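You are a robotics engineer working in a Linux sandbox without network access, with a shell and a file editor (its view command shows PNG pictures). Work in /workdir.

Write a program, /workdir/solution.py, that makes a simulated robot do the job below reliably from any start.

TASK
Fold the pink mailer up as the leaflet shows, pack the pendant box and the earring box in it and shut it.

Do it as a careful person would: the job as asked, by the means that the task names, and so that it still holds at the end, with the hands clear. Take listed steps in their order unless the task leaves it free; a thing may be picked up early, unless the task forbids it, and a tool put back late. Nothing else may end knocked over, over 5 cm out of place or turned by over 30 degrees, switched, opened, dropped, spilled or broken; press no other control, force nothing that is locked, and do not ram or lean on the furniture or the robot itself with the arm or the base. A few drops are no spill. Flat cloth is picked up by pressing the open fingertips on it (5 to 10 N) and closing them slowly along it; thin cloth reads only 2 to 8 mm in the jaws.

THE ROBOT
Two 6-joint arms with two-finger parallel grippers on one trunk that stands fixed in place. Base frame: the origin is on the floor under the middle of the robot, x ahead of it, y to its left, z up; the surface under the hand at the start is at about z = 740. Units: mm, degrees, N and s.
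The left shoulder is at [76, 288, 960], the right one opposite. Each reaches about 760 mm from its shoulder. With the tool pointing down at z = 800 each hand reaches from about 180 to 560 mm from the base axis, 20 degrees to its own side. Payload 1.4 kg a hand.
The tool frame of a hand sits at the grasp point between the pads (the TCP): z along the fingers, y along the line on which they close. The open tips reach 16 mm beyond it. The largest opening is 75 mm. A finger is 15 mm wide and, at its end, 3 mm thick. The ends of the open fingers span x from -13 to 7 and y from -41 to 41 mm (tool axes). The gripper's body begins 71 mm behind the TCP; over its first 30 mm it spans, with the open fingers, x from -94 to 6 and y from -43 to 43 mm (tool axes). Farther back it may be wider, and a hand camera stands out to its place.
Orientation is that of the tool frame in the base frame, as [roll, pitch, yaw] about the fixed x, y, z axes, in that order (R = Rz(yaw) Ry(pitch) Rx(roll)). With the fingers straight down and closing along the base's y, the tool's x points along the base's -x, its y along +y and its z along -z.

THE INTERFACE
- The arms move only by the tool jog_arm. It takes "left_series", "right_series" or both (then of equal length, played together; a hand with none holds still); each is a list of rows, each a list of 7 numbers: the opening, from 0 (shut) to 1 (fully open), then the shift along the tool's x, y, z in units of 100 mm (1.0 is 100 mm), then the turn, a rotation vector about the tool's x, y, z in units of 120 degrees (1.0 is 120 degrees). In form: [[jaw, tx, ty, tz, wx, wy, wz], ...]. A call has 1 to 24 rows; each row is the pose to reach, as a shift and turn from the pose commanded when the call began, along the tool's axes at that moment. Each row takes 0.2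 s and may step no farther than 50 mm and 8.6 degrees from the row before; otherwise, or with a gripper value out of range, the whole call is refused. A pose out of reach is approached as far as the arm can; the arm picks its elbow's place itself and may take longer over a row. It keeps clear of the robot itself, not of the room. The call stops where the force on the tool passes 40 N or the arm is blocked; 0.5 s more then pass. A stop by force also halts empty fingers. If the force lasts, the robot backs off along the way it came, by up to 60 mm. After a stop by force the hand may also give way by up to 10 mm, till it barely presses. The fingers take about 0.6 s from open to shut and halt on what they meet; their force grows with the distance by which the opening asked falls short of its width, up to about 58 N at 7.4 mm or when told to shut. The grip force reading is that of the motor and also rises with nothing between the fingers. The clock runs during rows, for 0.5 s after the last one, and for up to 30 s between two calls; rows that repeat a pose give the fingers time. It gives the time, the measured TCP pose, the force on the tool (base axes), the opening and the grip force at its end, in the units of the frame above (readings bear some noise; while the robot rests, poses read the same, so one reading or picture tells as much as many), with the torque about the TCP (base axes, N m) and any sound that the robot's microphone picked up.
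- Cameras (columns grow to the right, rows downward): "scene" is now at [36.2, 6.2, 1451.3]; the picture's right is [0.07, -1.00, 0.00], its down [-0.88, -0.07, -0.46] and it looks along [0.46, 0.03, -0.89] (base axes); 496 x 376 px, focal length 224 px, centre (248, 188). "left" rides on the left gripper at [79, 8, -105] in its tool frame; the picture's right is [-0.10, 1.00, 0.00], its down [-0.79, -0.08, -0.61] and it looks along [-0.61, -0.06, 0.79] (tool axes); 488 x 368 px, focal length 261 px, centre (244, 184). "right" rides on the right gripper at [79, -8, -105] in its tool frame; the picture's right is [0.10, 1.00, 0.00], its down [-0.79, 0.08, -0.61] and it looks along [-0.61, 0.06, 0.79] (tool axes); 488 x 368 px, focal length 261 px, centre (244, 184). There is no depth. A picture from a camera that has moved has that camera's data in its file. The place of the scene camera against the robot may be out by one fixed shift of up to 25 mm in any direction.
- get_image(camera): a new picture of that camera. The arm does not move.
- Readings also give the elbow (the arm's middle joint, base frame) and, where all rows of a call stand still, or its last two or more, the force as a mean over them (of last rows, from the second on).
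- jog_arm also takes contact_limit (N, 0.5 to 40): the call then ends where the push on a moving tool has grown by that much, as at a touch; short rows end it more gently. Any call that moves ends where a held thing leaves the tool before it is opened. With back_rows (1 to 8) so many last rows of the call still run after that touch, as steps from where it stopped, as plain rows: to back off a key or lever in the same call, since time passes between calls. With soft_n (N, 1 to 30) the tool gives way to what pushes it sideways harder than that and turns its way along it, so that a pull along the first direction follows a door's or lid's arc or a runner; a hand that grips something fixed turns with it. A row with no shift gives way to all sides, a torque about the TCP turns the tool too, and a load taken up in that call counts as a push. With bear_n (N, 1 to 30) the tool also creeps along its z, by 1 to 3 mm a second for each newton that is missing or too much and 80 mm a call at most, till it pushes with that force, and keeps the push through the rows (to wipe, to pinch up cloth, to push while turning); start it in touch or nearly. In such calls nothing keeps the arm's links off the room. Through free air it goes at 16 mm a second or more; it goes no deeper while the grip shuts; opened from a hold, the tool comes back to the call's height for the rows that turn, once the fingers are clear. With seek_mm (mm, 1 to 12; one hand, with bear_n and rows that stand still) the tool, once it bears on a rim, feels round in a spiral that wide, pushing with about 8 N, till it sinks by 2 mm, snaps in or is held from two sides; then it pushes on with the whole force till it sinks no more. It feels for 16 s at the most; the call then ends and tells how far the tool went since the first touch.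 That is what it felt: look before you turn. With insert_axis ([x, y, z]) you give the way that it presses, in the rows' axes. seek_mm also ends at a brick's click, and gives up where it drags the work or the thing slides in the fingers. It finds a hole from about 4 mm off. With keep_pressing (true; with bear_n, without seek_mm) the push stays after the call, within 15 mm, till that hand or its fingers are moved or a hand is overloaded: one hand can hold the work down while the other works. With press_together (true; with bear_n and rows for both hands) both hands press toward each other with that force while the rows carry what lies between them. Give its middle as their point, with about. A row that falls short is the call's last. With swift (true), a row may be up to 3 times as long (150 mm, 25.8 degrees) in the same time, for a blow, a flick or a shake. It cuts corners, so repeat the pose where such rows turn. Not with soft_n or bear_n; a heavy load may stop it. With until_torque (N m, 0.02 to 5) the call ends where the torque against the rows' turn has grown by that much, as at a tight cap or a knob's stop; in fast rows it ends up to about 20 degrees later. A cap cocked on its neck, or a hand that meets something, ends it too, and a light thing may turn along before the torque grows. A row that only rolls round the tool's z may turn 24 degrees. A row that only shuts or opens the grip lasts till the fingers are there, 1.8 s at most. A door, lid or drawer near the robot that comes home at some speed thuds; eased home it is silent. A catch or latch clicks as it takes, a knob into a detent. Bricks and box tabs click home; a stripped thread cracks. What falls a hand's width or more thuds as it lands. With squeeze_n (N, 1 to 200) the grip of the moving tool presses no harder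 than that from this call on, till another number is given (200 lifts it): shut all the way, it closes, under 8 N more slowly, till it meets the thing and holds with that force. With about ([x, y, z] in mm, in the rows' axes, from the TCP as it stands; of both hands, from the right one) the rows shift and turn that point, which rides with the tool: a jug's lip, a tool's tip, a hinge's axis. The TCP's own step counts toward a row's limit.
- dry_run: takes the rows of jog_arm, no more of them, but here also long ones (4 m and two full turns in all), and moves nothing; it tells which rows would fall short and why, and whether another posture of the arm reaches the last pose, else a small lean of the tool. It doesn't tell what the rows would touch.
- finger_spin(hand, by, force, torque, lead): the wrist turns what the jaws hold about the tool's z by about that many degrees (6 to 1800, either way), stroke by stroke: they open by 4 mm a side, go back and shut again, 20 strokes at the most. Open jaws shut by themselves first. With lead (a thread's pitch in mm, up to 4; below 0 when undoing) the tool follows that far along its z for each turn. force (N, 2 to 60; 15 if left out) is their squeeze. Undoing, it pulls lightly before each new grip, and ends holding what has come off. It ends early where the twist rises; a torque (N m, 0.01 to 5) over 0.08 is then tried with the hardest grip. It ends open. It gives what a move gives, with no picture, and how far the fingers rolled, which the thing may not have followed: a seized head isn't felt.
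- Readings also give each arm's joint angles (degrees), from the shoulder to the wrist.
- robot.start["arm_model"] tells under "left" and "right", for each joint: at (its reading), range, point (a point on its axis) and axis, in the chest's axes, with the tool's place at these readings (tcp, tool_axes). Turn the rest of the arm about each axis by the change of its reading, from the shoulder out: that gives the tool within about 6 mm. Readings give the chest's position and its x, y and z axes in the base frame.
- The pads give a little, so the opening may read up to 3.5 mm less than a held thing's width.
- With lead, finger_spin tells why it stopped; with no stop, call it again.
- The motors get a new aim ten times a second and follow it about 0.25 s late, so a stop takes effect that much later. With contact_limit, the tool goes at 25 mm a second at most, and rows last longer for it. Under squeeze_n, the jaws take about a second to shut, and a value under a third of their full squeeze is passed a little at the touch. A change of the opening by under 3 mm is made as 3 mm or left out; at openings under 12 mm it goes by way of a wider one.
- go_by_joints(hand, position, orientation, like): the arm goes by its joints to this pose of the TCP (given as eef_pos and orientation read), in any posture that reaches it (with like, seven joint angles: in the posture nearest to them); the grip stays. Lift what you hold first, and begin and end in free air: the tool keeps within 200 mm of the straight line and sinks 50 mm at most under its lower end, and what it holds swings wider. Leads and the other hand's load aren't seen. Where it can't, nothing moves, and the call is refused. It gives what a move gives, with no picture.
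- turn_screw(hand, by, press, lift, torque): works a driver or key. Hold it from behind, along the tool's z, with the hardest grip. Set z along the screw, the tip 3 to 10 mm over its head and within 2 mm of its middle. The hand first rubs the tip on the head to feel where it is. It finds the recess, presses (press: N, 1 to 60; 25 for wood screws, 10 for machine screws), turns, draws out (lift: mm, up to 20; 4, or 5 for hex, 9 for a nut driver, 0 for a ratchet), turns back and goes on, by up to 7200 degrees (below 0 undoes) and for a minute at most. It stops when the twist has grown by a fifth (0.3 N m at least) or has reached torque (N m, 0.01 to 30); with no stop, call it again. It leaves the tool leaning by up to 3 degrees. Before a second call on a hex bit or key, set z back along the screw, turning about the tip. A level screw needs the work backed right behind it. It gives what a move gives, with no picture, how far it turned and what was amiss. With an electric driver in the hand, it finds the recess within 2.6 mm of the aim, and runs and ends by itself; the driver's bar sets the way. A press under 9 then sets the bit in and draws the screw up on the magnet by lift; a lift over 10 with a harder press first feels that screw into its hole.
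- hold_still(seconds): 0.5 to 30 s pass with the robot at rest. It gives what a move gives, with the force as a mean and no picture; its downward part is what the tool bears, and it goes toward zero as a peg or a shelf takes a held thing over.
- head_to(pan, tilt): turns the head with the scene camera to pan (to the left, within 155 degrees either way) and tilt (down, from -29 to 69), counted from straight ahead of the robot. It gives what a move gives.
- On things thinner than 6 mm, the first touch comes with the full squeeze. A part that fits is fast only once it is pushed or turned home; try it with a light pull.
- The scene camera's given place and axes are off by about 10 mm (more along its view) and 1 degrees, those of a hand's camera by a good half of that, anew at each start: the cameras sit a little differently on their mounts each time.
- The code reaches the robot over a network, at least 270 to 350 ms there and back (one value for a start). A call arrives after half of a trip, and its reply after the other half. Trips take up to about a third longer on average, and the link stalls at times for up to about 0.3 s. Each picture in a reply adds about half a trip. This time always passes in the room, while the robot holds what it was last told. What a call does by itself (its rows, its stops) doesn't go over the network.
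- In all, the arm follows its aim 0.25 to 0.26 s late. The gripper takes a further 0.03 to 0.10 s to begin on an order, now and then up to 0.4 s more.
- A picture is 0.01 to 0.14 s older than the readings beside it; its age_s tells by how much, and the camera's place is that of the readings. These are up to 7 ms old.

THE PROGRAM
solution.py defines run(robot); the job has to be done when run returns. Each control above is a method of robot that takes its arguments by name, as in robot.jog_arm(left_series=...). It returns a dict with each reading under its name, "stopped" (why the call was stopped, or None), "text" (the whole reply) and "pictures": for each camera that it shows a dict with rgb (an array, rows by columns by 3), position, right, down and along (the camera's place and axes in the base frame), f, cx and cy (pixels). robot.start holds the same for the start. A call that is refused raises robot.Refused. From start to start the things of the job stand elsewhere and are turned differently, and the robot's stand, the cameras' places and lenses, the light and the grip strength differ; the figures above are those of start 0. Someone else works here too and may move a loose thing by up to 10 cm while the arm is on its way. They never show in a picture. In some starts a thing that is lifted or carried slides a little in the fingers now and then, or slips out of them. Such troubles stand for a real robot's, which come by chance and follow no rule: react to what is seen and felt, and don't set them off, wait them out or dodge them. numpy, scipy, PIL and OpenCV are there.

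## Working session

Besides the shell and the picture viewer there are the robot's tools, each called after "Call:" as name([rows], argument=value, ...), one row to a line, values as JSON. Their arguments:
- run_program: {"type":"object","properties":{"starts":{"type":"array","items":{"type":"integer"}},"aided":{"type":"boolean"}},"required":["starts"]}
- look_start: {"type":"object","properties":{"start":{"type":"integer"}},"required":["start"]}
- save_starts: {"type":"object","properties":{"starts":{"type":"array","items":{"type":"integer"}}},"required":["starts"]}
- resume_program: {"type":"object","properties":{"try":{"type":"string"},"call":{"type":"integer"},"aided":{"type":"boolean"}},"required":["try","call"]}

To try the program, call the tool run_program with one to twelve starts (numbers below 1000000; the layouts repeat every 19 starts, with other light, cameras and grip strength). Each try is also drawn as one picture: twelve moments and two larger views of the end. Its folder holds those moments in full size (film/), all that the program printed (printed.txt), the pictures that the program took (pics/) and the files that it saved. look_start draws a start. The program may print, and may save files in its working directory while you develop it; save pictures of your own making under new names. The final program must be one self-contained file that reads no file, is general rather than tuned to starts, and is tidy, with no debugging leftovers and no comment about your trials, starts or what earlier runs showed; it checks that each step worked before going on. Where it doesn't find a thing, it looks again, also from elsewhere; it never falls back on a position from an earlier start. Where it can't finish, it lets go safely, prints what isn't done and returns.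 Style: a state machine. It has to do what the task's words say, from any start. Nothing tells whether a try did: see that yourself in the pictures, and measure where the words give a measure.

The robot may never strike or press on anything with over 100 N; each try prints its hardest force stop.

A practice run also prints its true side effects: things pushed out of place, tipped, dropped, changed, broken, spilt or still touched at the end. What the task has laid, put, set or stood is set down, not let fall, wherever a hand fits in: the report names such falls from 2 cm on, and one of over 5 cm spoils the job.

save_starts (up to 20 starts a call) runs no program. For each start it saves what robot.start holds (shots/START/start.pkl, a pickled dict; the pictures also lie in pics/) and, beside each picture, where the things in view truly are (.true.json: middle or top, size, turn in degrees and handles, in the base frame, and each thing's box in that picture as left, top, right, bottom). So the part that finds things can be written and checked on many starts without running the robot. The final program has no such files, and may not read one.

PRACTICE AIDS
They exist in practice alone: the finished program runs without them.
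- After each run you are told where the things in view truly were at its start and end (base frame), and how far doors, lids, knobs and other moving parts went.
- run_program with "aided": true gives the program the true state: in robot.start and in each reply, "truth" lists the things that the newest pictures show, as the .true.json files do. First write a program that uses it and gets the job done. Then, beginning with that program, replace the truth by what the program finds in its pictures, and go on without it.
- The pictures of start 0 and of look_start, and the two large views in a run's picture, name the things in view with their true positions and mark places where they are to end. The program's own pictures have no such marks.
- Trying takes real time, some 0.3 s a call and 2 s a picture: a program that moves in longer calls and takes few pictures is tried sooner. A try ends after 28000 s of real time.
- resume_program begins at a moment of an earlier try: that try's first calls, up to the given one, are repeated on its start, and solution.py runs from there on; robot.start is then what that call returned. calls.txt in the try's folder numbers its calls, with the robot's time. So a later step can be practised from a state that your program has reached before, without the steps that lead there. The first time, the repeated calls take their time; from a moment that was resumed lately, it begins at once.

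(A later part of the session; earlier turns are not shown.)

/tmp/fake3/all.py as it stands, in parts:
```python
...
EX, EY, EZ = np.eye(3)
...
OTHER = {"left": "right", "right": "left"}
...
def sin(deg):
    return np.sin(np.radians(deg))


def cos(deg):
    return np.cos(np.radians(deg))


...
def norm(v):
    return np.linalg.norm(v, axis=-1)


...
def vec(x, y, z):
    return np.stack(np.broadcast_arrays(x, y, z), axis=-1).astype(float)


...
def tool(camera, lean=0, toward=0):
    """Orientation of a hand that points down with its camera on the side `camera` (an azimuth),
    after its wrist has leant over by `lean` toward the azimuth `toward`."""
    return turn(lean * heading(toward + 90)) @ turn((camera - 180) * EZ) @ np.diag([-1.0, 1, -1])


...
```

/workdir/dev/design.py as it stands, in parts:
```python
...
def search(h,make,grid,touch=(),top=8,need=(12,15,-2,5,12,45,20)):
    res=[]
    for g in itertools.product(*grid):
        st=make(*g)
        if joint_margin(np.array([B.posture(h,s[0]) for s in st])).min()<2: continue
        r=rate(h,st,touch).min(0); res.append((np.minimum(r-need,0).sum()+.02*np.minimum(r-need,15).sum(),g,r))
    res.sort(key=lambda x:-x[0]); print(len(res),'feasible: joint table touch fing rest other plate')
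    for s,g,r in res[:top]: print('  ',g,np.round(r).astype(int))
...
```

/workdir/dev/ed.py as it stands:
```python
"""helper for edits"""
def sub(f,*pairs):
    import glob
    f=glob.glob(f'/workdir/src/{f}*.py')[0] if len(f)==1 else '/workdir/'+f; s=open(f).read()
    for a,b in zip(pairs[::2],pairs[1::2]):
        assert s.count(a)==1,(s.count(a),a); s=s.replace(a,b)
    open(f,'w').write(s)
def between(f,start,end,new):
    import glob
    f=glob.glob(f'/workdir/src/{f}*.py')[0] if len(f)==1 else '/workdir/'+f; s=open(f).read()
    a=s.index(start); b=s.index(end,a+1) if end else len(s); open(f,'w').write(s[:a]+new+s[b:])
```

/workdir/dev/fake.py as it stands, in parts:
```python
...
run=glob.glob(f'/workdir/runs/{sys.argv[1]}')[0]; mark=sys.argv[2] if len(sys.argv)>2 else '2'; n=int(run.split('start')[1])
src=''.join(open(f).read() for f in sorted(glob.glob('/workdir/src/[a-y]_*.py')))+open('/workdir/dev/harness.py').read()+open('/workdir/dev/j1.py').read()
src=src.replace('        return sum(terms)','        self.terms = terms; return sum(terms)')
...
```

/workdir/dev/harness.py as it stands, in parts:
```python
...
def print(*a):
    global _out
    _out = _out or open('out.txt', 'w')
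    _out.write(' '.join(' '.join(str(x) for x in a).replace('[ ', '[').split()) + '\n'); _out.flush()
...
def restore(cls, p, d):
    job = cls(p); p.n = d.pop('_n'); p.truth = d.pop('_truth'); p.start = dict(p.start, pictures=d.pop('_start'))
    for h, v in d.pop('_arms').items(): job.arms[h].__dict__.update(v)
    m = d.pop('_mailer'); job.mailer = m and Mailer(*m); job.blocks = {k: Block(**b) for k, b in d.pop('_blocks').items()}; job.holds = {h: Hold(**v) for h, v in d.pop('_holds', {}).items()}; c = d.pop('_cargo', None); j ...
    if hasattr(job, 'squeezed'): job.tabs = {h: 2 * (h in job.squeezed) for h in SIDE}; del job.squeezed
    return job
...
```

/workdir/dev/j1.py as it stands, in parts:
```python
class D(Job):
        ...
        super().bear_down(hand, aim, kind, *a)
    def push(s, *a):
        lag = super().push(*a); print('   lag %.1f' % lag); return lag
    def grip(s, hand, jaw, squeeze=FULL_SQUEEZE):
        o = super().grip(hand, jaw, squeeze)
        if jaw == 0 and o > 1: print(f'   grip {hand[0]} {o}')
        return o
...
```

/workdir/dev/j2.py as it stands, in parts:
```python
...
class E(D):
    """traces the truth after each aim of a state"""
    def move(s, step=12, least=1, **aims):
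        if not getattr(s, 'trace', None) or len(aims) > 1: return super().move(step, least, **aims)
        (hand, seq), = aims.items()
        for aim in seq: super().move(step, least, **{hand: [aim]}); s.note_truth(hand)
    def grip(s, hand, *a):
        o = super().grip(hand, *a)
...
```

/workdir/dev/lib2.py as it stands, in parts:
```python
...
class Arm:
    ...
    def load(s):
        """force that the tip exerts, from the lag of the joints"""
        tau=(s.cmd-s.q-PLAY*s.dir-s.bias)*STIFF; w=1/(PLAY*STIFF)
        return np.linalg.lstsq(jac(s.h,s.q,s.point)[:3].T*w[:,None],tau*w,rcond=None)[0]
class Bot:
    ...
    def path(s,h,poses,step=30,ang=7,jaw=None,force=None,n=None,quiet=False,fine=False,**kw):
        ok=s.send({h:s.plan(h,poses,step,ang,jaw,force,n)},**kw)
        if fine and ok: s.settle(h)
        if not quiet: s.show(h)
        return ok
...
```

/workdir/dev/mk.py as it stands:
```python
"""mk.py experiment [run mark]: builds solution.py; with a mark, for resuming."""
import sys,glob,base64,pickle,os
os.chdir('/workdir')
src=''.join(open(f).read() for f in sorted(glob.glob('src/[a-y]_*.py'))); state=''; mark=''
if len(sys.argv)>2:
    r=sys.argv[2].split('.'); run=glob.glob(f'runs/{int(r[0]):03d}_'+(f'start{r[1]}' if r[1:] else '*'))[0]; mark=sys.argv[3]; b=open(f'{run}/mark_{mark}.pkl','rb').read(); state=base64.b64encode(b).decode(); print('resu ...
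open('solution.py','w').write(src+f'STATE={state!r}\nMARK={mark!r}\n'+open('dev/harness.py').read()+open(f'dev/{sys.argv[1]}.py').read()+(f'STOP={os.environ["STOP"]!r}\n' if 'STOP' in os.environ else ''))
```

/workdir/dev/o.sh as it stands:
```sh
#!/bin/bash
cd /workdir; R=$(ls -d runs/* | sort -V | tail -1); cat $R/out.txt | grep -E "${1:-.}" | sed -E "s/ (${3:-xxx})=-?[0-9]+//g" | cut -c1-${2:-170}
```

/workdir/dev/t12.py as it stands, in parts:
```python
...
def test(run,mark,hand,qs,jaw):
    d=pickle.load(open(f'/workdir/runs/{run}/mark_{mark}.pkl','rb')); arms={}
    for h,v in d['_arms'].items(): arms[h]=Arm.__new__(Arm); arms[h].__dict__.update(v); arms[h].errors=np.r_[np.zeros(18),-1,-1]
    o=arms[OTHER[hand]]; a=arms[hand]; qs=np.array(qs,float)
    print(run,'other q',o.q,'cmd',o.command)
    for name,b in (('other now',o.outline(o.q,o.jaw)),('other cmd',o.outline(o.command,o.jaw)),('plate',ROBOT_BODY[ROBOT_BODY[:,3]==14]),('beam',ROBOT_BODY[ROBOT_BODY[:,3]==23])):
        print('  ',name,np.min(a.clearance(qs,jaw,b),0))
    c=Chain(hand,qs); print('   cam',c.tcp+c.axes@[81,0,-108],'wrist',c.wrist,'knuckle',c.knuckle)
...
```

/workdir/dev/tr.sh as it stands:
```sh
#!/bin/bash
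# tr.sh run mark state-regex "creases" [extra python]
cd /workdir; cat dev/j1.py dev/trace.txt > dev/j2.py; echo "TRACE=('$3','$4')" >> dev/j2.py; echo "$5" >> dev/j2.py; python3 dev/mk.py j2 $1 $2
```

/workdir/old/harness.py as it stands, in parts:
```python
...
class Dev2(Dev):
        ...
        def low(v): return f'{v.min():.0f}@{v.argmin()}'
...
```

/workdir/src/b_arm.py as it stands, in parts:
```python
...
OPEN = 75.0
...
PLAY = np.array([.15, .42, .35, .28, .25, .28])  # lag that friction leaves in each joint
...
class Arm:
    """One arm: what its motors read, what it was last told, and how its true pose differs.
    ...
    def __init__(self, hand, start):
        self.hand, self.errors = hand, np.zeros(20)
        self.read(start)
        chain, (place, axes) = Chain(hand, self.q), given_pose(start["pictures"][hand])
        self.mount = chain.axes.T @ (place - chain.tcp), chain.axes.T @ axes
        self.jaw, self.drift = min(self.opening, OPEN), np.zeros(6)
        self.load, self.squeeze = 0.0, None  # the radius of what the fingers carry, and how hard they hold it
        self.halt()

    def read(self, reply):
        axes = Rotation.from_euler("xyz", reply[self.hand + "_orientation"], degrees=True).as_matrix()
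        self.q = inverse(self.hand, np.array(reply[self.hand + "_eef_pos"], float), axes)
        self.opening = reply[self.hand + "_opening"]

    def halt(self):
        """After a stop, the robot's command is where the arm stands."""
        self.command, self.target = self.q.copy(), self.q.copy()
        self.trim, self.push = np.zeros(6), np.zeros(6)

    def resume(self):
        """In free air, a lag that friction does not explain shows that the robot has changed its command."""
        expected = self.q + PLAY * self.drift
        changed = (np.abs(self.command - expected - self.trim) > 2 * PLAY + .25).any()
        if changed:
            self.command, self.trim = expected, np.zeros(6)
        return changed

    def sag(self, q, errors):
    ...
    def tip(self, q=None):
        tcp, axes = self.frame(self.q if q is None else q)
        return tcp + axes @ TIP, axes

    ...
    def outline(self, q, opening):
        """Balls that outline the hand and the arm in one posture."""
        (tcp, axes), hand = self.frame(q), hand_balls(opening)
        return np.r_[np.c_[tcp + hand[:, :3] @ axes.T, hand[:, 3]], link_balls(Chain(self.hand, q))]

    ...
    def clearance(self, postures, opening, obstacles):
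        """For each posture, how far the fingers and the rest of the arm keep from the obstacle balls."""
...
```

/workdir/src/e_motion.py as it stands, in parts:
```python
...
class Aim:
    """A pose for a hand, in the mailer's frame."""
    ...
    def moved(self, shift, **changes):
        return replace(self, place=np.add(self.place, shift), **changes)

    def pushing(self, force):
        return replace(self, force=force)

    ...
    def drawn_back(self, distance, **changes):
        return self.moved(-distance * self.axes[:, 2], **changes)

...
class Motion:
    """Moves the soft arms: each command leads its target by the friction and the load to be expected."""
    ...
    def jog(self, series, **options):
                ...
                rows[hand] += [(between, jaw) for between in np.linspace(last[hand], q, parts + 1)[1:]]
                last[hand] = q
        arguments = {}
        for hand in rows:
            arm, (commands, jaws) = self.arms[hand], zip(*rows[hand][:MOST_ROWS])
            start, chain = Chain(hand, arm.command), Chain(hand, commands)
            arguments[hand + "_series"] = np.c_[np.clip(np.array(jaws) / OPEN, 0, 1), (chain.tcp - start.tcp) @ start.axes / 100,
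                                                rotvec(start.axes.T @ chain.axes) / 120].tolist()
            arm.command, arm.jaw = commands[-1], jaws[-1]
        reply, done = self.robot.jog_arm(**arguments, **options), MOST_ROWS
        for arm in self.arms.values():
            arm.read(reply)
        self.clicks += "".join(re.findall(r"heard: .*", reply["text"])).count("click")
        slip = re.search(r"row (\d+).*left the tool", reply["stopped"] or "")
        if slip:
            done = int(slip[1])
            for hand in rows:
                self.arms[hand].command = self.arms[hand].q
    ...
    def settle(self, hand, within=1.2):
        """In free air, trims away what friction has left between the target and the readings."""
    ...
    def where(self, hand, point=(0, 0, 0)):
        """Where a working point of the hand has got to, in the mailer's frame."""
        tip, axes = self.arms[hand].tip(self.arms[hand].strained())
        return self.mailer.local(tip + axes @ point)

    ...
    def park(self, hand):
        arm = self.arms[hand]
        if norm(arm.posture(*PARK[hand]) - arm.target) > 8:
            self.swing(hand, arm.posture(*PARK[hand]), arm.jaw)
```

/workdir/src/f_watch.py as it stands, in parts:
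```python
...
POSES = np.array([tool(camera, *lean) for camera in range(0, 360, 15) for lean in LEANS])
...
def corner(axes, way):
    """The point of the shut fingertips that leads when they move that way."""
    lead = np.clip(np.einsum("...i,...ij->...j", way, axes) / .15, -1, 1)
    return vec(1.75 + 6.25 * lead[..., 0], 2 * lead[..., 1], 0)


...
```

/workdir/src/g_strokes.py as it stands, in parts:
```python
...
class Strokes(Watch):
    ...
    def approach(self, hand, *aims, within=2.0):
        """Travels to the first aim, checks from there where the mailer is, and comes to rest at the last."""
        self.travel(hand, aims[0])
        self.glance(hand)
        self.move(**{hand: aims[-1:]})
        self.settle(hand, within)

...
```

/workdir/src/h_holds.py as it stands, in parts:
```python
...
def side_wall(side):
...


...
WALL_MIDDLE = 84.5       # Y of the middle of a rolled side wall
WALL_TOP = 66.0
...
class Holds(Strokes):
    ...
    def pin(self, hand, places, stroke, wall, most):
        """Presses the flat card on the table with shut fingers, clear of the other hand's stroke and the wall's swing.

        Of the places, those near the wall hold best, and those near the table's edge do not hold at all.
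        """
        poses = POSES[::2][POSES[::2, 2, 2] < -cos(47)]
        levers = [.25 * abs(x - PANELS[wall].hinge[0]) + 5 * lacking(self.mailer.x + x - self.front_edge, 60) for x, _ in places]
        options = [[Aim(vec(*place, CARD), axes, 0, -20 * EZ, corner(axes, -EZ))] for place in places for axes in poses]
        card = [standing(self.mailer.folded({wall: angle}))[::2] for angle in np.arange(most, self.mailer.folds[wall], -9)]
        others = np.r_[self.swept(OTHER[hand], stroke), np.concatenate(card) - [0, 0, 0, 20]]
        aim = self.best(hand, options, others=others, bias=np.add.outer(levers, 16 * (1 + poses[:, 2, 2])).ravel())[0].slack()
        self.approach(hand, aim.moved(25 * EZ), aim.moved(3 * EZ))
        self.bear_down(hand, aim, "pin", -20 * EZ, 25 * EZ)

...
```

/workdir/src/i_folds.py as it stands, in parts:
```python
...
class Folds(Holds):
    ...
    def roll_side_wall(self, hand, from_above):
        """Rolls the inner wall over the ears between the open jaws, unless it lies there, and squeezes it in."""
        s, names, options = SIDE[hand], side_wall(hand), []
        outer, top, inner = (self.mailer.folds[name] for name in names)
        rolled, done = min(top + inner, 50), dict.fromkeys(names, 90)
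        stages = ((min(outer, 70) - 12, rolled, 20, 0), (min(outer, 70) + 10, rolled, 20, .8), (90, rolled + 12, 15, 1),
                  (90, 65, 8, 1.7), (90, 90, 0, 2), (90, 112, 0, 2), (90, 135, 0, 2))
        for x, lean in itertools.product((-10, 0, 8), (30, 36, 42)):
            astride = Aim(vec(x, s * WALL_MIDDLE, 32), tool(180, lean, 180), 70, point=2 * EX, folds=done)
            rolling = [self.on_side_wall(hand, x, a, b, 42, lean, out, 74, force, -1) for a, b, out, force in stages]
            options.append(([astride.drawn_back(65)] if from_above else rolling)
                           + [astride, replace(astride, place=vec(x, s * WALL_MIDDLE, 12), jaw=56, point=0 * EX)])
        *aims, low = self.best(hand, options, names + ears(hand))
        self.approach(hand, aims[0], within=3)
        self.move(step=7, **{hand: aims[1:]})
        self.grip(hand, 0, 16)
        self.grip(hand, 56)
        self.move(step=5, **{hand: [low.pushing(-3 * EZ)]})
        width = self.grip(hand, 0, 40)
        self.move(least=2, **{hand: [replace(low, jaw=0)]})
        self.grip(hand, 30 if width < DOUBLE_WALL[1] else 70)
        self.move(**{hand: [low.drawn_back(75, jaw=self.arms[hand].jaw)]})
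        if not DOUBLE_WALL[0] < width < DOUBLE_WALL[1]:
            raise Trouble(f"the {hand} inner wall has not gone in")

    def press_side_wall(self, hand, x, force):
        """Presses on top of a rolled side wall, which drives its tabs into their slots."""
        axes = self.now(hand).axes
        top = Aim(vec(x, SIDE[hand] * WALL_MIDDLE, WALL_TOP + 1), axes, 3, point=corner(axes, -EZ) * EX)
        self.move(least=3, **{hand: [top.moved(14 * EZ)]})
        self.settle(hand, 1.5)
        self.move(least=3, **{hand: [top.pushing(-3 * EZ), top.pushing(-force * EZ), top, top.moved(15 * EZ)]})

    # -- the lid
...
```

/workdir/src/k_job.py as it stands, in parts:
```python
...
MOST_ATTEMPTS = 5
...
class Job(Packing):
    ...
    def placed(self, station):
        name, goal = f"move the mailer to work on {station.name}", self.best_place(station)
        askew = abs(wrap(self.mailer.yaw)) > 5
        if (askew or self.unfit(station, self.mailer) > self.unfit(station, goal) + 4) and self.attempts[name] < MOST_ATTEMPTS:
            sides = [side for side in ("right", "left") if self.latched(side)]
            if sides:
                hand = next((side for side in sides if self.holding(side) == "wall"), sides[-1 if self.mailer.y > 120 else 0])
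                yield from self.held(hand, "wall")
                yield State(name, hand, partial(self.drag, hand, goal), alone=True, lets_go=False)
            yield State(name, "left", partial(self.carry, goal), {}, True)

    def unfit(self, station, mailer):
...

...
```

```bash
cd /workdir; cat > /tmp/b.py <<'E'
import sys,pickle,glob,re
sys.path.insert(0,'dev')
exec(''.join(open(f).read() for f in sorted(glob.glob('src/[a-y]_*.py'))))
np.set_printoptions(precision=0,suppress=True,linewidth=200)
for run,mark in (('094_start1',4),('094_start5',4),('094_start1',5)):
    d=pickle.load(open(f'runs/{run}/mark_{mark}.pkl','rb'))
    arms={}
    for h,v in d['_arms'].items(): a=Arm.__new__(Arm); a.__dict__.update(v); arms[h]=a
    txt=open(f'runs/{run}/out.txt').read(); txt=txt[txt.index(f'\n{mark} lift'):]
    m=re.search(r'right q \[(.*?)\]',txt); q=np.array([float(x) for x in m[1].split()]); q=np.delete(q,2)
    L,R=arms['left'],arms['right']; ol=L.outline(L.q,L.jaw); b=R.outline(q,0)
    D=norm(ol[:,None,:3]-b[:,:3])-ol[:,None,3]-b[:,3]; i,k=np.unravel_index(D.argmin(),D.shape)
    print(run,mark,'left q',L.q,'tip',L.tip()[0],'right',q,'clear',R.clearance(q[None],0,ol).ravel(),'balls',D.min(),i-len(ol),k-len(b),ol[i],b[k])
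E
python3 /tmp/b.py; sed -n '/^12 /,/^15 /p' runs/094_start4/out.txt | cut -c1-150;  dev/tr.sh 94.4 16 "roll the" "bw rbe rfe row rwt riw" "CAMS=('right',)"
```

```text
094_start1 4 left q [ 21.  31.  88.  56. 115.  35.] tip [436. 219. 869.] right [ 66.  63.  55.  51.  93. -26.] clear [76.  6.] balls 5.664541143369547 -13 -10 [333. 158. 959.  23.] [269. 169. 945.  38.]
094_start5 4 left q [ 30.  36.  89.  52. 126.  11.] tip [424. 206. 854.] right [ 65.  49.  77.  33.  92. -43.] clear [32. -0.] balls -0.1326603020870536 -13 -11 [310. 168. 941.  23.] [262. 144. 928.  32.]
094_start1 5 left q [ 44.  29. 106.  38. 137.  72.] tip [400. 116. 831.] right [ 71.  58.  58.  61. 100. -30.] clear [31.  3.] balls 3.43683535387639 -6 -7 [ 258.  106. 1114.   38.] [ 204.  117. 1057.   38.]
12 fold the right front ear in [call 254 t 697 cpu 51]
plan r cost [0 0 0 0 0 0 0 0 4] lean 46 to -80 cam -73
lag -2.1
look 0.000/84 0.000/87 at [368. 196. -0.] off [0.7 2.8 -0.3] fw=89 bw=74 lbe=-16 lw=21 rfe=87 rbe=87
13 set the back wall upright [call 264 t 720 cpu 54]
plan r cost [4 4] lean 64 to -80 cam 178
lag 1.5
look 0.000/50 0.000/100 at [371. 195. -1.] off [4. 3.1 -0.4] fw=89 bw=87 lbe=-14 lw=17 rfe=89(85) rbe=90
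14 raise the right wall [call 275 t 751 cpu 57]
plan r cost [0 0 0 0 0 0 1 3] lean 47 to -117 cam 166
resync r [-0.2 0.1 -0.7 0.8 -0.3 -0.3]
glance 0.000/62 at [370. 195. -1.] off [2.9 2.5 -0.6]
resync r [0.2 -0. 0. -0.9 0.3 0.4]
resync l [0.1 0.1 -0.2 0.9 0. 0.2]
look 0.000/61 0.003/34 at [375. 196. -0.] off [2.5 3.1 -0.2] fw=88 bw=82 lbe=-16 lw=17 rfe=86 rbe=90(85) row=44 rwt=11 riw=11(1)
15 roll the right wall [call 291 t 782 cpu 58]
resume 094_start4 call 317
```

Call:
resume_program(try="094_start4", call=317, aided=true)

```text
start 4: the program ran to its end; ended at 881 s after 35 calls; force stops 0; side effects: mailer is still touched; mailer front is still touched; picture: runs/095_start4/film.png
truly, at the start (base frame, mm): pink mailer middle [424.0, -25.0, 741.0], turned -105.0 degrees; pendant box middle [517.0, -282.0, 757.0], turned -56.0 degrees; pink mailer inside top [428.0, -26.0, 743.0], turned -105.0 degrees; earring box middle [430.0, -341.0, 757.0], turned -56.0 degrees; pink mailer left inner wall middle [472.0, 158.0, 741.0], turned to 0.0 degrees (shut 90.0, open 0.0); pink mailer left front ear middle [370.0, 101.0, 741.0], turned to -0.0 degrees (shut 90.0, open 0.0); pink mailer left wall top middle [463.0, 125.0, 741.0], turned to 0.0 degrees (shut 90.0, open 0.0); pink mailer left outer wall middle [454.0, 91.0, 741.0], turned to -0.0 degrees (shut 90.0, open 0.0); order board middle [476.0, -310.0, 744.0], turned -56.0 degrees; pink mailer right inner wall middle [376.0, -208.0, 741.0], turned to 0.0 degrees (shut 90.0, open 0.0); pink mailer right wall top middle [384.0, -175.0, 741.0], turned to 0.0 degrees (shut 90.0, open 0.0); pink mailer front wall middle [341.0, -3.0, 741.0], turned to 0.0 degrees (shut 90.0,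 open 0.0)
truly, at the end (base frame, mm): pink mailer middle [387.0, 192.0, 742.0], turned -90.0 degrees; pink mailer inside top [391.0, 193.0, 743.0], turned -90.0 degrees; pink mailer right wall top middle [387.0, 107.0, 805.0], turned to 81.2 degrees (shut 90.0, open 0.0); pink mailer front wall middle [331.0, 192.0, 773.0], turned to 87.5 degrees (shut 90.0, open 0.0); pink mailer left front ear middle [331.0, 301.0, 772.0], turned to 0.1 degrees (shut 90.0, open 0.0); pink mailer right lid wing middle [446.0, 93.0, 857.0], turned to 0.0 degrees (shut 90.0, open 0.0); pink mailer right inner wall middle [387.0, 111.0, 775.0], turned to 98.1 degrees (shut 90.0, open 0.0); pink mailer right outer wall middle [387.0, 104.0, 773.0], turned to 89.6 degrees (shut 90.0, open 0.0); pink mailer right front ear middle [356.0, 107.0, 773.0], turned to 89.5 degrees (shut 90.0, open 0.0); pink mailer left outer wall middle [386.0, 312.0, 742.0], turned to 0.1 degrees (shut 90.0, open 0.0); pink mailer lid middle [446.0, 193.0, 857.0], turned to -0.9 degrees (shut 90.0, open 0.0); pink mailer left wall top middle [386.0, 347.0, 742.0], turned to -0.0 degrees (shut 90.0, open 0.0); pink mailer back wall middle [442.0, 193.0, 773.0], turned to 88.0 degrees (shut 90.0, open 0.0); pink mailer left back ear middle [447.0, 301.0, 771.0], turned to -15.3 degrees (shut 90.0, open 0.0); pink mailer tuck flap middle [450.0, 193.0, 937.0], turned to 0.2 degrees (shut 90.0, open 0.0); pink mailer left inner wall middle [386.0, 382.0, 742.0], turned to -0.1 degrees (shut 90.0, open 0.0)
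truly, parts that move: pink mailer left inner wall turns from 90 (shut) to 0 (open) degrees: 0 at the start, -0.1 to 0 on the way, -0.1 at the end; pink mailer left front ear turns from 90 (shut) to 0 (open) degrees: -0 at the start, -0 to 0.2 on the way, 0.1 at the end; pink mailer left wall top turns from 90 (shut) to 0 (open) degrees: 0 at the start, 0 to 0 on the way, -0 at the end; pink mailer left outer wall turns from 90 (shut) to 0 (open) degrees: -0 at the start, -0 to 0.8 on the way, 0.1 at the end; pink mailer right inner wall turns from 90 (shut) to 0 (open) degrees: 0 at the start, 0 to 110.6 on the way, 98.1 at the end; pink mailer right wall top turns from 90 (shut) to 0 (open) degrees: 0 at the start, -0.6 to 93.5 on the way, 81.2 at the end; pink mailer front wall turns from 90 (shut) to 0 (open) degrees: 0 at the start, 0 to 89.8 on the way, 87.5 at the end; pink mailer right outer wall turns from 90 (shut) to 0 (open) degrees: -0 at the start, -0.7 to 90.4 on the way, 89.6 at the end
```

```bash
cd /workdir; dev/o.sh . 200 | tail -42
```

```text
16 roll the right wall [call 317 t 838 cpu 1]
plan r cost [4 5 6] lean 30 to 180 cam -180
glance 0.000/39 at [376. 194. -0.] off [3.9 1.6 -0.4]
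~ 321 r tip [-28. -85. 88.] aim [-31. -85. 89.] jaw 70 m [-4. -1. 0.] bw=85 rfe=90 rbe=90 row=90 rwt=70 riw=109
~ 324 r tip [ 3. -82. 37.] aim [ 2. -85. 33.] jaw 70 m [-4. -1. 0.] bw=85 rfe=90 rbe=90 row=90 rwt=70 riw=109
grip r 8.5
~ 326 r tip [ 4. -87. 36.] aim [ 2. -85. 33.] jaw 8 m [-4. -1. 0.] bw=85 rfe=90 rbe=90 row=90 rwt=70 riw=111
~ 328 r tip [ 4. -84. 36.] aim [ 2. -85. 33.] jaw 56 m [-4. -1. 0.] bw=85 rfe=89 rbe=89 row=87 rwt=65 riw=80
~ 330 r tip [-3. -86. 8.] aim [-0. -85. 12.] jaw 56 m [-4. -1. 0.] bw=85 rfe=89 rbe=89 row=88 rwt=70 riw=88
grip r 8.5
~ 332 r tip [-3. -85. 8.] aim [-0. -85. 12.] jaw 8 m [-4. -1. 0.] bw=85 rfe=90 rbe=90 row=90 rwt=73 riw=107
~ 334 r tip [-3. -87. 8.] aim [-0. -85. 12.] jaw 8 m [-4. -1. 0.] bw=85 rfe=90 rbe=90 row=90 rwt=73 riw=107
~ 336 r tip [-3. -85. 8.] aim [-0. -85. 12.] jaw 30 m [-4. -1. 0.] bw=85 rfe=90 rbe=90 row=90 rwt=74 riw=105
~ 338 r tip [-35. -84. 79.] aim [-38. -85. 77.] jaw 30 m [-4. -1. 0.] bw=85 rfe=90 rbe=90 row=90 rwt=74 riw=105
~ 340 r tip [10. -84. 88.] aim [ 7. -85. 85.] jaw 3 m [-4. -1. 0.] bw=85 rfe=90 rbe=90 row=90 rwt=74 riw=105
SOUND 345 heard: click, click {}
~ 346 r tip [ 3. -87. 72.] aim [ 7. -85. 71.] jaw 2 m [-3. -1. 0.] bw=88 rfe=90 rbe=90 row=90 rwt=81 riw=98
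~ 348 r tip [ 3. -84. 73.] aim [ 7. -85. 71.] jaw 3 m [-3. -1. 0.] bw=88 rfe=90 rbe=90 row=90 rwt=81 riw=98
~ 350 r tip [ 4. -88. 72.] aim [ 7. -85. 71.] jaw 2 m [-3. -1. 0.] bw=88 rfe=90 rbe=90 row=90 rwt=81 riw=98
~ 352 r tip [ 7. -83. 88.] aim [ 7. -85. 86.] jaw 3 m [-3. -1. 0.] bw=88 rfe=90 rbe=90 row=90 rwt=81 riw=98
STOPPED
END cpu 1 wall 29 calls 352
```

```bash
cd /workdir; cat > /tmp/e.py <<'E'
exec(open('dev/ed.py').read())
sub('i', '''        self.move(least=3, **{hand: [top.pushing(-3 * EZ), top.pushing(-force * EZ), top, top.moved(15 * EZ)]})
''', '''        self.move(least=3, **{hand: [top.pushing(-3 * EZ), top.pushing(-force * EZ)]})
        self.move(least=3, **{hand: [top, top.moved(15 * EZ)]})
''')
sub('b', '''        """In free air, a lag that friction does not explain shows that the robot has changed its command."""
        expected = self.q + PLAY * self.drift
        changed = (np.abs(self.command - expected - self.trim) > 2 * PLAY + .25).any()
        if changed:
            self.command, self.trim = expected, np.zeros(6)
        return changed
''', '''        """The robot may change its command as the jaws let go. In free air, that shows as an unexplained lag."""
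        expected = self.q + PLAY * self.drift
        changed = self.has_let_go and (np.abs(self.command - expected - self.trim) > 2 * PLAY + .25).any()
        if changed:
            self.command, self.trim = expected, np.zeros(6)
        self.has_let_go = False
        return changed
''', '''        self.trim, self.push = np.zeros(6), np.zeros(6)

    def resume''', '''        self.trim, self.push, self.has_let_go = np.zeros(6), np.zeros(6), False

    def resume''')
sub('e', '''            arm.command, arm.jaw = commands[-1], jaws[-1]
''', '''            arm.has_let_go |= arm.asked < arm.opening - 1 < max(jaws)
            arm.command, arm.jaw, arm.asked = commands[-1], jaws[-1], jaws[-1]
''')
sub('b', '''        self.jaw, self.drift = min(self.opening, OPEN), np.zeros(6)
''', '''        self.jaw = self.asked = min(self.opening, OPEN)  # the opening that is planned, and the one last sent
        self.drift = np.zeros(6)
''')
sub('k', '''        if (askew or self.unfit(station, self.mailer) > self.unfit(station, goal) + 4) and self.attempts[name] < MOST_ATTEMPTS:
''', '''        amiss = norm(goal.origin - self.mailer.origin) > 12 and self.unfit(station, self.mailer) > self.unfit(station, goal) + 4
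        if (askew or amiss) and self.attempts[name] < MOST_ATTEMPTS:
''')
sub('h', '''        poses = POSES[::2][POSES[::2, 2, 2] < -cos(47)]
''', '''        self.park(OTHER[hand])
        poses = POSES[::2][POSES[::2, 2, 2] < -cos(47)]
''')
sub('dev/j1.py', '''    def push(s, *a):''', '''    def move(s, step=12, least=1, **aims):
        super().move(step, least, **aims)
        if traceback.extract_stack()[-2].name == 'press_side_wall':
            (h, seq), = aims.items(); print('   press', s.where(h, seq[-1].point).round(1), seq[-1].place, s.arms[h].opening, s.arms[h].trim)
    def push(s, *a):''')
sub('dev/harness.py', "job.arms[h].__dict__.update(v)", "job.arms[h].__dict__.update({'asked': v['jaw'], **v})")
E
python3 /tmp/e.py; STOP="hold the|move the" python3 dev/mk.py j1 94.4 16
```

```text
resume 094_start4 call 317
```

Call:
resume_program(try="094_start4", call=317, aided=true)

```text
start 4: the program ran to its end; ended at 972 s after 68 calls; force stops 0; side effects: mailer is still touched; mailer front is still touched; picture: runs/096_start4/film.png
truly, at the start (base frame, mm): pink mailer middle [424.0, -25.0, 741.0], turned -105.0 degrees; pendant box middle [517.0, -282.0, 757.0], turned -56.0 degrees; pink mailer inside top [428.0, -26.0, 743.0], turned -105.0 degrees; earring box middle [430.0, -341.0, 757.0], turned -56.0 degrees; pink mailer left inner wall middle [472.0, 158.0, 741.0], turned to 0.0 degrees (shut 90.0, open 0.0); pink mailer left front ear middle [370.0, 101.0, 741.0], turned to -0.0 degrees (shut 90.0, open 0.0); pink mailer left wall top middle [463.0, 125.0, 741.0], turned to 0.0 degrees (shut 90.0, open 0.0); pink mailer left outer wall middle [454.0, 91.0, 741.0], turned to -0.0 degrees (shut 90.0,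 open 0.0); order board middle [476.0, -310.0, 744.0], turned -56.0 degrees; pink mailer right inner wall middle [376.0, -208.0, 741.0], turned to 0.0 degrees (shut 90.0, open 0.0); pink mailer right wall top middle [384.0, -175.0, 741.0], turned to 0.0 degrees (shut 90.0, open 0.0); pink mailer front wall middle [341.0, -3.0, 741.0], turned to 0.0 degrees (shut 90.0, open 0.0)
truly, at the end (base frame, mm): pink mailer middle [387.0, 192.0, 741.0], turned -90.0 degrees; pink mailer inside top [391.0, 192.0, 743.0], turned -90.0 degrees; pink mailer front wall middle [331.0, 191.0, 773.0], turned to 87.3 degrees (shut 90.0, open 0.0); pink mailer left front ear middle [331.0, 300.0, 772.0], turned to 0.1 degrees (shut 90.0, open 0.0); pink mailer left outer wall middle [386.0, 312.0, 742.0], turned to 0.2 degrees (shut 90.0, open 0.0); pink mailer left wall top middle [386.0, 347.0, 742.0], turned to -0.0 degrees (shut 90.0, open 0.0); pink mailer back wall middle [443.0, 192.0, 773.0], turned to 86.0 degrees (shut 90.0, open 0.0); pink mailer left back ear middle [449.0, 300.0, 771.0], turned to -15.2 degrees (shut 90.0, open 0.0); pink mailer right lid wing middle [450.0, 92.0, 857.0], turned to 0.0 degrees (shut 90.0, open 0.0); pink mailer right front ear middle [356.0, 105.0, 773.0], turned to 85.1 degrees (shut 90.0, open 0.0); pink mailer left inner wall middle [386.0, 381.0, 742.0], turned to -0.1 degrees (shut 90.0, open 0.0); pink mailer right inner wall middle [387.0, 59.0, 786.0], turned to 64.2 degrees (shut 90.0, open 0.0); pink mailer left lid wing middle [443.0, 291.0, 857.0], turned to 16.3 degrees (shut 90.0, open 0.0); pink mailer lid middle [450.0, 192.0, 857.0], turned to -0.8 degrees (shut 90.0, open 0.0); pink mailer right back ear middle [420.0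, 105.0, 773.0], turned to 85.0 degrees (shut 90.0, open 0.0); pink mailer right wall top middle [388.0, 41.0, 759.0], turned to 52.2 degrees (shut 90.0, open 0.0)
truly, parts that move: pink mailer left inner wall turns from 90 (shut) to 0 (open) degrees: 0 at the start, -0.1 to 0 on the way, -0.1 at the end; pink mailer left front ear turns from 90 (shut) to 0 (open) degrees: -0 at the start, -0 to 0.1 on the way, 0.1 at the end; pink mailer left wall top turns from 90 (shut) to 0 (open) degrees: 0 at the start, 0 to 0 on the way, -0 at the end; pink mailer left outer wall turns from 90 (shut) to 0 (open) degrees: -0 at the start, -0 to 0.2 on the way, 0.2 at the end; pink mailer right inner wall turns from 90 (shut) to 0 (open) degrees: 0 at the start, 0 to 110.7 on the way, 64.2 at the end; pink mailer right wall top turns from 90 (shut) to 0 (open) degrees: 0 at the start, 0 to 70 on the way, 52.2 at the end; pink mailer front wall turns from 90 (shut) to 0 (open) degrees: 0 at the start, 0 to 87.4 on the way, 87.3 at the end; pink mailer back wall turns from 90 (shut) to 0 (open) degrees: 84.8 at the start, 84.6 to 87.7 on the way, 86 at the end
```

```bash
cd /workdir; dev/o.sh . 200 | tail -42
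```

```text
16 roll the right wall [call 317 t 838 cpu 1]
plan r cost [4 5 6] lean 30 to 180 cam -180
glance 0.000/38 at [375. 194. -0.] off [3. 2.2 -0.3]
grip r 10.5
grip r 8.5
press [ 2.7 -83.7 85. ] [ 0. -84.5 81. ] 2.4 [0.2 -0.1 0. 0.4 0. 0.3]
press [-4.3 -84.5 68.8] [ 0. -84.5 67. ] 2.4 [0.2 -0.3 0.9 0. -0.3 0.4]
press [-2.7 -84. 80.7] [ 0. -84.5 82. ] 2.4 [0.2 -0.3 0.9 0. -0.3 0.4]
press [-14.4 -85. 80.3] [-12. -84.5 81. ] 2.4 [0.2 -0.3 0.9 0. -0.3 0.4]
press [-15.3 -86.4 68.6] [-12. -84.5 67. ] 2.4 [0.1 0. 0.5 0.1 -0.4 0. ]
press [-13. -85. 80.4] [-12. -84.5 82. ] 2.4 [0.1 0. 0.5 0.1 -0.4 0. ]
press [12. -85.2 80.3] [12. -84.5 81. ] 2.4 [0.1 0. 0.5 0.1 -0.4 0. ]
press [ 9. -83.7 68.6] [12. -84.5 67. ] 2.4 [0.1 0. 0.5 0.1 -0.4 0. ]
press [11.7 -86.3 81.2] [12. -84.5 82. ] 2.4 [0.1 0. 0.5 0.1 -0.4 0. ]
!! ['latch']
Could not roll the right wall: the tabs of the right wall have not clicked.
relocate 0.158/16 at [375. 194. -0.] off [3. 2.3 -0.2]
look 0.062/46 0.030/36 0.013/63 at [376. 194. -0.] off [3.4 2.1 -0.4] fw=88 bw=84 lbe=-16 lw=17 rfe=84 rbe=90(85) row=83(52) rwt=105(51) riw=108(65)
!! ['inspect', 'look', 'look']
Could not see how the mailer stands: the mailer does not look as expected.
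relocate 0.001/16 at [376. 194. -0.] off [3.4 2.1 -0.4]
look 0.015/69 0.020/48 0.026/57 at [375. 196. -0.] off [3.1 3.9 -0.4] fw=87 bw=86 lbe=-16 lw=16 rfe=67(85) rbe=67(85) row=101(52) rwt=130(51) riw=133(65)
17 roll the right wall [call 362 t 920 cpu 10]
plan r cost [3 8 7] lean 30 to 180 cam -180
glance 0.031/46 at [376. 193. -0.] off [3.9 1.4 -0.4]
grip r 2.4
grip r 2.0
!! ['latch', 'roll_side_wall']
Could not roll the right wall: the right inner wall has not gone in.
relocate 0.003/4 at [375. 119. 1.] off [ 2.4 -72.5 1.2]
resync r [-0.1 0.3 -0.7 1. -0.5 0.3]
look 0.183/73 0.106/51 0.176/37 at [376. 143. -1.] off [ 3.6 -49.3 -1.4] fw=86 bw=90(86) lbe=-16 lw=14(16) rfe=69(85) rbe=66(85) row=98(13) rwt=100(52) riw=100(64)
!! ['inspect', 'look', 'look']
Could not see how the mailer stands: the mailer does not look as expected.
relocate 0.208/27 at [376. 143. -1.] off [ 3.4 -49.3 -1.4]
STOPPED
END cpu 13 wall 93 calls 385
```

```bash
cd /workdir; cat > /tmp/e.py <<'E'
exec(open('dev/ed.py').read())
sub('i', '''        self.move(step=5, **{hand: [low.pushing(-3 * EZ)]})
        width = self.grip(hand, 0, 40)
        self.move(least=2, **{hand: [replace(low, jaw=0)]})
''', '''        self.move(step=5, **{hand: [low.moved(6 * EZ)]})
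        self.grip(hand, 0, 40)
        self.grip(hand, 0, 12)
        self.move(least=5, **{hand: [low.moved(-4 * EZ, jaw=0, force=-24 * EZ)]})
        width = self.arms[hand].opening
        self.move(least=3, **{hand: [replace(low, jaw=0)]})
''')
sub('dev/j1.py', "== 'press_side_wall'", "in ('press_side_wall', 'roll_side_wall')")
E
python3 /tmp/e.py; STOP="hold the|move the" python3 dev/mk.py j1 94.4 16
```

```text
resume 094_start4 call 317
```

Call:
resume_program(try="094_start4", call=317, aided=true)

```text
start 4: the program ran to its end; ended at 953 s after 69 calls; force stops 0; side effects: mailer is still touched; mailer front is still touched; picture: runs/097_start4/film.png
truly, at the start (base frame, mm): pink mailer middle [424.0, -25.0, 741.0], turned -105.0 degrees; pendant box middle [517.0, -282.0, 757.0], turned -56.0 degrees; pink mailer inside top [428.0, -26.0, 743.0], turned -105.0 degrees; earring box middle [430.0, -341.0, 757.0], turned -56.0 degrees; pink mailer left inner wall middle [472.0, 158.0, 741.0], turned to 0.0 degrees (shut 90.0, open 0.0); pink mailer left front ear middle [370.0, 101.0, 741.0], turned to -0.0 degrees (shut 90.0, open 0.0); pink mailer left wall top middle [463.0, 125.0, 741.0], turned to 0.0 degrees (shut 90.0, open 0.0); pink mailer left outer wall middle [454.0, 91.0, 741.0], turned to -0.0 degrees (shut 90.0, open 0.0); order board middle [476.0, -310.0, 744.0], turned -56.0 degrees; pink mailer right inner wall middle [376.0, -208.0, 741.0], turned to 0.0 degrees (shut 90.0, open 0.0); pink mailer right wall top middle [384.0, -175.0, 741.0], turned to 0.0 degrees (shut 90.0, open 0.0); pink mailer front wall middle [341.0, -3.0, 741.0], turned to 0.0 degrees (shut 90.0, open 0.0)
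truly, at the end (base frame, mm): pink mailer middle [387.0, 192.0, 741.0], turned -90.0 degrees; pendant box middle [517.0, -282.0, 757.0], turned -56.0 degrees; pink mailer inside top [391.0, 192.0, 743.0], turned -90.0 degrees; earring box middle [430.0, -341.0, 757.0], turned -56.0 degrees; pink mailer front wall middle [331.0, 192.0, 773.0], turned to 87.2 degrees (shut 90.0, open 0.0); pink mailer left front ear middle [331.0, 300.0, 772.0], turned to 0.1 degrees (shut 90.0, open 0.0); pink mailer left outer wall middle [386.0, 312.0, 742.0], turned to 0.2 degrees (shut 90.0, open 0.0); pink mailer back wall middle [444.0, 192.0, 773.0], turned to 84.6 degrees (shut 90.0, open 0.0); pink mailer left back ear middle [450.0, 300.0, 771.0], turned to -15.2 degrees (shut 90.0, open 0.0); pink mailer right lid wing middle [453.0, 92.0, 857.0], turned to 0.0 degrees (shut 90.0, open 0.0); pink mailer tuck flap middle [461.0, 192.0, 936.0], turned to 0.2 degrees (shut 90.0, open 0.0); pink mailer right wall top middle [387.0, 107.0, 806.0], turned to 69.5 degrees (shut 90.0, open 0.0); pink mailer right front ear middle [355.0, 107.0, 773.0], turned to 89.5 degrees (shut 90.0, open 0.0); pink mailer right inner wall middle [387.0, 111.0, 776.0], turned to 108.7 degrees (shut 90.0, open 0.0); pink mailer left inner wall middle [386.0, 381.0, 742.0], turned to -0.1 degrees (shut 90.0, open 0.0); pink mailer lid middle [452.0, 192.0, 856.0], turned to -0.9 degrees (shut 90.0, open 0.0)
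truly, parts that move: pink mailer left inner wall turns from 90 (shut) to 0 (open) degrees: 0 at the start, -0.1 to 0 on the way, -0.1 at the end; pink mailer left front ear turns from 90 (shut) to 0 (open) degrees: -0 at the start, -0 to 0.1 on the way, 0.1 at the end; pink mailer left wall top turns from 90 (shut) to 0 (open) degrees: 0 at the start, 0 to 0 on the way, 0 at the end; pink mailer left outer wall turns from 90 (shut) to 0 (open) degrees: -0 at the start, -0 to 0.2 on the way, 0.2 at the end; pink mailer right inner wall turns from 90 (shut) to 0 (open) degrees: 0 at the start, 0 to 110.2 on the way, 108.7 at the end; pink mailer right wall top turns from 90 (shut) to 0 (open) degrees: 0 at the start, 0 to 71.5 on the way, 69.5 at the end; pink mailer front wall turns from 90 (shut) to 0 (open) degrees: 0 at the start, 0 to 87.4 on the way, 87.2 at the end; pink mailer back wall turns from 90 (shut) to 0 (open) degrees: 84.8 at the start, 84.6 to 84.8 on the way, 84.6 at the end
```

```bash
cd /workdir; dev/o.sh . 200 | tail -42
```

```text
press [ 0.8 -82.4 19.2] [ 0. -84.5 8. ] 8.5 [0.2 -0.1 0. 0.4 0. 0.3]
press [ 0. -87. 17.6] [ 0. -84.5 12. ] 8.5 [0.2 -0.1 0. 0.4 0. 0.3]
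press [-36.9 -85.2 77.8] [-37.5 -84.5 77. ] 29.6 [0.2 -0.1 0. 0.4 0. 0.3]
press [ 1.3 -83.9 84.5] [ 0. -84.5 81. ] 2.7 [0.2 -0.1 0. 0.4 0. 0.3]
press [-2.4 -83.8 70.7] [ 0. -84.5 67. ] 2.7 [0.3 0.1 0.2 0.3 -0.1 0.2]
press [ 0.2 -85.5 81.8] [ 0. -84.5 82. ] 2.7 [0.3 0.1 0.2 0.3 -0.1 0.2]
press [-13.7 -84.5 79.4] [-12. -84.5 81. ] 2.7 [0.3 0.1 0.2 0.3 -0.1 0.2]
press [-15.6 -82.9 70.9] [-12. -84.5 67. ] 2.7 [0. -0. 0.2 0.3 -0.5 0.1]
press [-11.8 -84.2 82.7] [-12. -84.5 82. ] 2.7 [0. -0. 0.2 0.3 -0.5 0.1]
press [11.6 -84.1 81.6] [12. -84.5 81. ] 2.7 [0. -0. 0.2 0.3 -0.5 0.1]
press [ 9.2 -82.3 71.1] [12. -84.5 67. ] 2.7 [0. -0. 0.2 0.3 -0.5 0.1]
press [10.7 -85. 81.7] [12. -84.5 82. ] 2.7 [0. -0. 0.2 0.3 -0.5 0.1]
!! ['latch']
Could not roll the right wall: the tabs of the right wall have not clicked.
relocate 0.009/17 at [375. 194. -0.] off [3. 2.5 -0.2]
look 0.000/45 0.000/82 at [376. 194. -0.] off [3.4 1.9 -0.4] fw=88 bw=83 L=2(-1) lbe=-16 lw=17 rfe=84(90) rbe=90 row=87 rwt=88(70) riw=90(109)
17 roll the right wall [call 348 t 891 cpu 2]
plan r cost [3 7 6] lean 30 to 180 cam -180
press [11.4 -83.4 34.7] [ 8. -84.5 32. ] 69.7 [0. 0. 0. 0. 0. 0.]
grip r 8.8
press [11.2 -83.3 20.1] [ 8. -84.5 18. ] 55.4 [0. 0. 0. 0. 0. 0.]
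grip r 8.5
grip r 8.5
press [10.9 -82.2 18.8] [ 8. -84.5 8. ] 8.5 [0. 0. 0. 0. 0. 0.]
press [11.1 -87.9 16.9] [ 8. -84.5 12. ] 8.5 [0. 0. 0. 0. 0. 0.]
press [-25.9 -85.4 78. ] [-29.5 -84.5 77. ] 29.6 [0. 0. 0. 0. 0. 0.]
press [ 3.4 -84.2 83.4] [ 0. -84.5 81. ] 2.4 [0. 0. 0. 0. 0. 0.]
press [-2.9 -83.6 70.4] [ 0. -84.5 67. ] 2.4 [0.1 -0.1 -0.1 0.5 -0.1 0.5]
press [ 1. -82.8 84.2] [ 0. -84.5 82. ] 2.4 [0.1 -0.1 -0.1 0.5 -0.1 0.5]
press [-12.2 -82.7 82.7] [-12. -84.5 81. ] 2.4 [0.1 -0.1 -0.1 0.5 -0.1 0.5]
press [-13.2 -83.2 70.5] [-12. -84.5 67. ] 2.4 [-0. 0.2 -0.2 0.4 -0.3 0. ]
press [-9.7 -84.8 83.6] [-12. -84.5 82. ] 2.4 [-0. 0.2 -0.2 0.4 -0.3 0. ]
press [14.5 -84.8 83.9] [12. -84.5 81. ] 2.4 [-0. 0.2 -0.2 0.4 -0.3 0. ]
press [ 9.9 -83.1 71. ] [12. -84.5 67. ] 2.4 [0.1 0.3 0. 0.4 -0.3 0.3]
press [ 9.4 -83.6 81.5] [12. -84.5 82. ] 2.4 [0.1 0.3 0. 0.4 -0.3 0.3]
!! ['latch']
Could not roll the right wall: the tabs of the right wall have not clicked.
relocate 0.011/13 at [375. 194. -0.] off [2.6 2.2 -0.1]
look 0.000/42 0.000/82 at [376. 193. -0.] off [3.3 1.5 -0.4] fw=88 bw=82 L=2(-1) lbe=-16 lw=17 rfe=84(90) rbe=90 row=87 rwt=91(70) riw=87(109)
18 roll the right wall [call 386 t 953 cpu 3]
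STOPPED
END cpu 3 wall 84 calls 386
```

```bash
cd /workdir; cat dev/j1.py > dev/j2.py; cat >> dev/j2.py <<'E'
def tell(s, tag, hand='right'):
    s.robot.get_image(camera=hand); t = s.robot.truth; f = lambda k: t['pink mailer ' + k]['now']
    o, a, b = (f(k) for k in side_wall(hand))
    print(tag, 'tip', s.where(hand).round(1), 'jaw', s.arms[hand].opening, 'bw', f('back wall'), 'wall', o, a, b, 'foot %.1f lift %.1f' % (63 * cos(o) * -1 - 7 * cos(o + a) - 64 * cos(o + a + b), 7 * sin(o + a)))
def body(s):
    h, sg = 'right', -1; axes = tool(180, 30, 180)
    top = Aim(vec(0, sg * (WALL_MIDDLE - 1.5), WALL_TOP + 1), axes, 0, point=corner(axes, -EZ) * EX)
    s.approach(h, top.moved(30 * EZ), top.moved(10 * EZ)); tell(s, 'start')
    for f in (3, 10, 18, 26): Motion.move(s, least=3, right=[top.pushing(-f * EZ)]); tell(s, f'press {f}')
    Motion.move(s, least=3, right=[top, top.moved(15 * EZ)]); tell(s, 'up')
    low = Aim(vec(0, sg * WALL_MIDDLE, 14), axes, 24)
    Motion.move(s, right=[low.drawn_back(75), low]); s.settle(h, 1); tell(s, 'low')
    for jaw in (14, 11, 8, 0):
        s.grip(h, jaw); tell(s, f'jaw {jaw}')
    for f in (10, 20, 30): Motion.move(s, least=3, right=[low.moved(0, jaw=0, force=-f * EZ)]); tell(s, f'push {f}')
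    for q in (8, 4, 2): s.grip(h, 0, q); tell(s, f'squeeze {q}')
E
python3 dev/mk.py j2 94.4 16
```

```text
resume 094_start4 call 317
```

Call:
resume_program(try="094_start4", call=317, aided=true)

```text
start 4: the program ran to its end; ended at 880 s after 41 calls; force stops 0; side effects: mailer is still touched; mailer front is still touched; mailer right side is still touched; mailer right inner is still touched; picture: runs/098_start4/film.png
truly, at the start (base frame, mm): pink mailer middle [424.0, -25.0, 741.0], turned -105.0 degrees; pendant box middle [517.0, -282.0, 757.0], turned -56.0 degrees; pink mailer inside top [428.0, -26.0, 743.0], turned -105.0 degrees; earring box middle [430.0, -341.0, 757.0], turned -56.0 degrees; pink mailer left inner wall middle [472.0, 158.0, 741.0], turned to 0.0 degrees (shut 90.0, open 0.0); pink mailer left front ear middle [370.0, 101.0, 741.0], turned to -0.0 degrees (shut 90.0, open 0.0); pink mailer left wall top middle [463.0, 125.0, 741.0], turned to 0.0 degrees (shut 90.0, open 0.0); pink mailer left outer wall middle [454.0, 91.0, 741.0], turned to -0.0 degrees (shut 90.0, open 0.0); order board middle [476.0, -310.0, 744.0], turned -56.0 degrees; pink mailer right inner wall middle [376.0, -208.0, 741.0], turned to 0.0 degrees (shut 90.0, open 0.0); pink mailer right wall top middle [384.0, -175.0, 741.0], turned to 0.0 degrees (shut 90.0, open 0.0); pink mailer front wall middle [341.0, -3.0, 741.0], turned to 0.0 degrees (shut 90.0, open 0.0)
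truly, at the end (base frame, mm): pink mailer middle [387.0, 192.0, 741.0], turned -90.0 degrees; pendant box middle [517.0, -282.0, 757.0], turned -56.0 degrees; pink mailer inside top [391.0, 192.0, 743.0], turned -90.0 degrees; earring box middle [430.0, -341.0, 757.0], turned -56.0 degrees; pink mailer right outer wall middle [387.0, 104.0, 773.0], turned to 89.7 degrees (shut 90.0, open 0.0); pink mailer right inner wall middle [387.0, 110.0, 775.0], turned to 99.2 degrees (shut 90.0, open 0.0); pink mailer right front ear middle [355.0, 107.0, 773.0], turned to 89.5 degrees (shut 90.0, open 0.0); pink mailer right back ear middle [418.0, 107.0, 773.0], turned to 89.5 degrees (shut 90.0, open 0.0); pink mailer right wall top middle [387.0, 107.0, 805.0], turned to 81.2 degrees (shut 90.0, open 0.0); pink mailer front wall middle [331.0, 192.0, 773.0], turned to 87.4 degrees (shut 90.0, open 0.0); pink mailer left front ear middle [331.0, 301.0, 772.0], turned to 0.1 degrees (shut 90.0, open 0.0); pink mailer left outer wall middle [386.0, 312.0, 742.0], turned to 0.2 degrees (shut 90.0, open 0.0); pink mailer back wall middle [442.0, 192.0, 773.0], turned to 87.6 degrees (shut 90.0, open 0.0); pink mailer right lid wing middle [447.0, 92.0, 857.0], turned to 0.0 degrees (shut 90.0, open 0.0); pink mailer left back ear middle [448.0, 300.0, 771.0], turned to -15.3 degrees (shut 90.0, open 0.0); pink mailer lid middle [446.0, 192.0, 857.0], turned to -1.0 degrees (shut 90.0, open 0.0)
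truly, parts that move: pink mailer left inner wall turns from 90 (shut) to 0 (open) degrees: 0 at the start, -0.1 to 0 on the way, -0.1 at the end; pink mailer left front ear turns from 90 (shut) to 0 (open) degrees: -0 at the start, -0 to 0.1 on the way, 0.1 at the end; pink mailer left wall top turns from 90 (shut) to 0 (open) degrees: 0 at the start, 0 to 0 on the way, 0 at the end; pink mailer left outer wall turns from 90 (shut) to 0 (open) degrees: -0 at the start, -0 to 0.2 on the way, 0.2 at the end; pink mailer right inner wall turns from 90 (shut) to 0 (open) degrees: 0 at the start, 0 to 108.9 on the way, 99.2 at the end; pink mailer right wall top turns from 90 (shut) to 0 (open) degrees: 0 at the start, 0 to 81.2 on the way, 81.2 at the end; pink mailer front wall turns from 90 (shut) to 0 (open) degrees: 0 at the start, 0 to 87.4 on the way, 87.4 at the end; pink mailer back wall turns from 90 (shut) to 0 (open) degrees: 84.8 at the start, 84.7 to 87.6 on the way, 87.6 at the end
```

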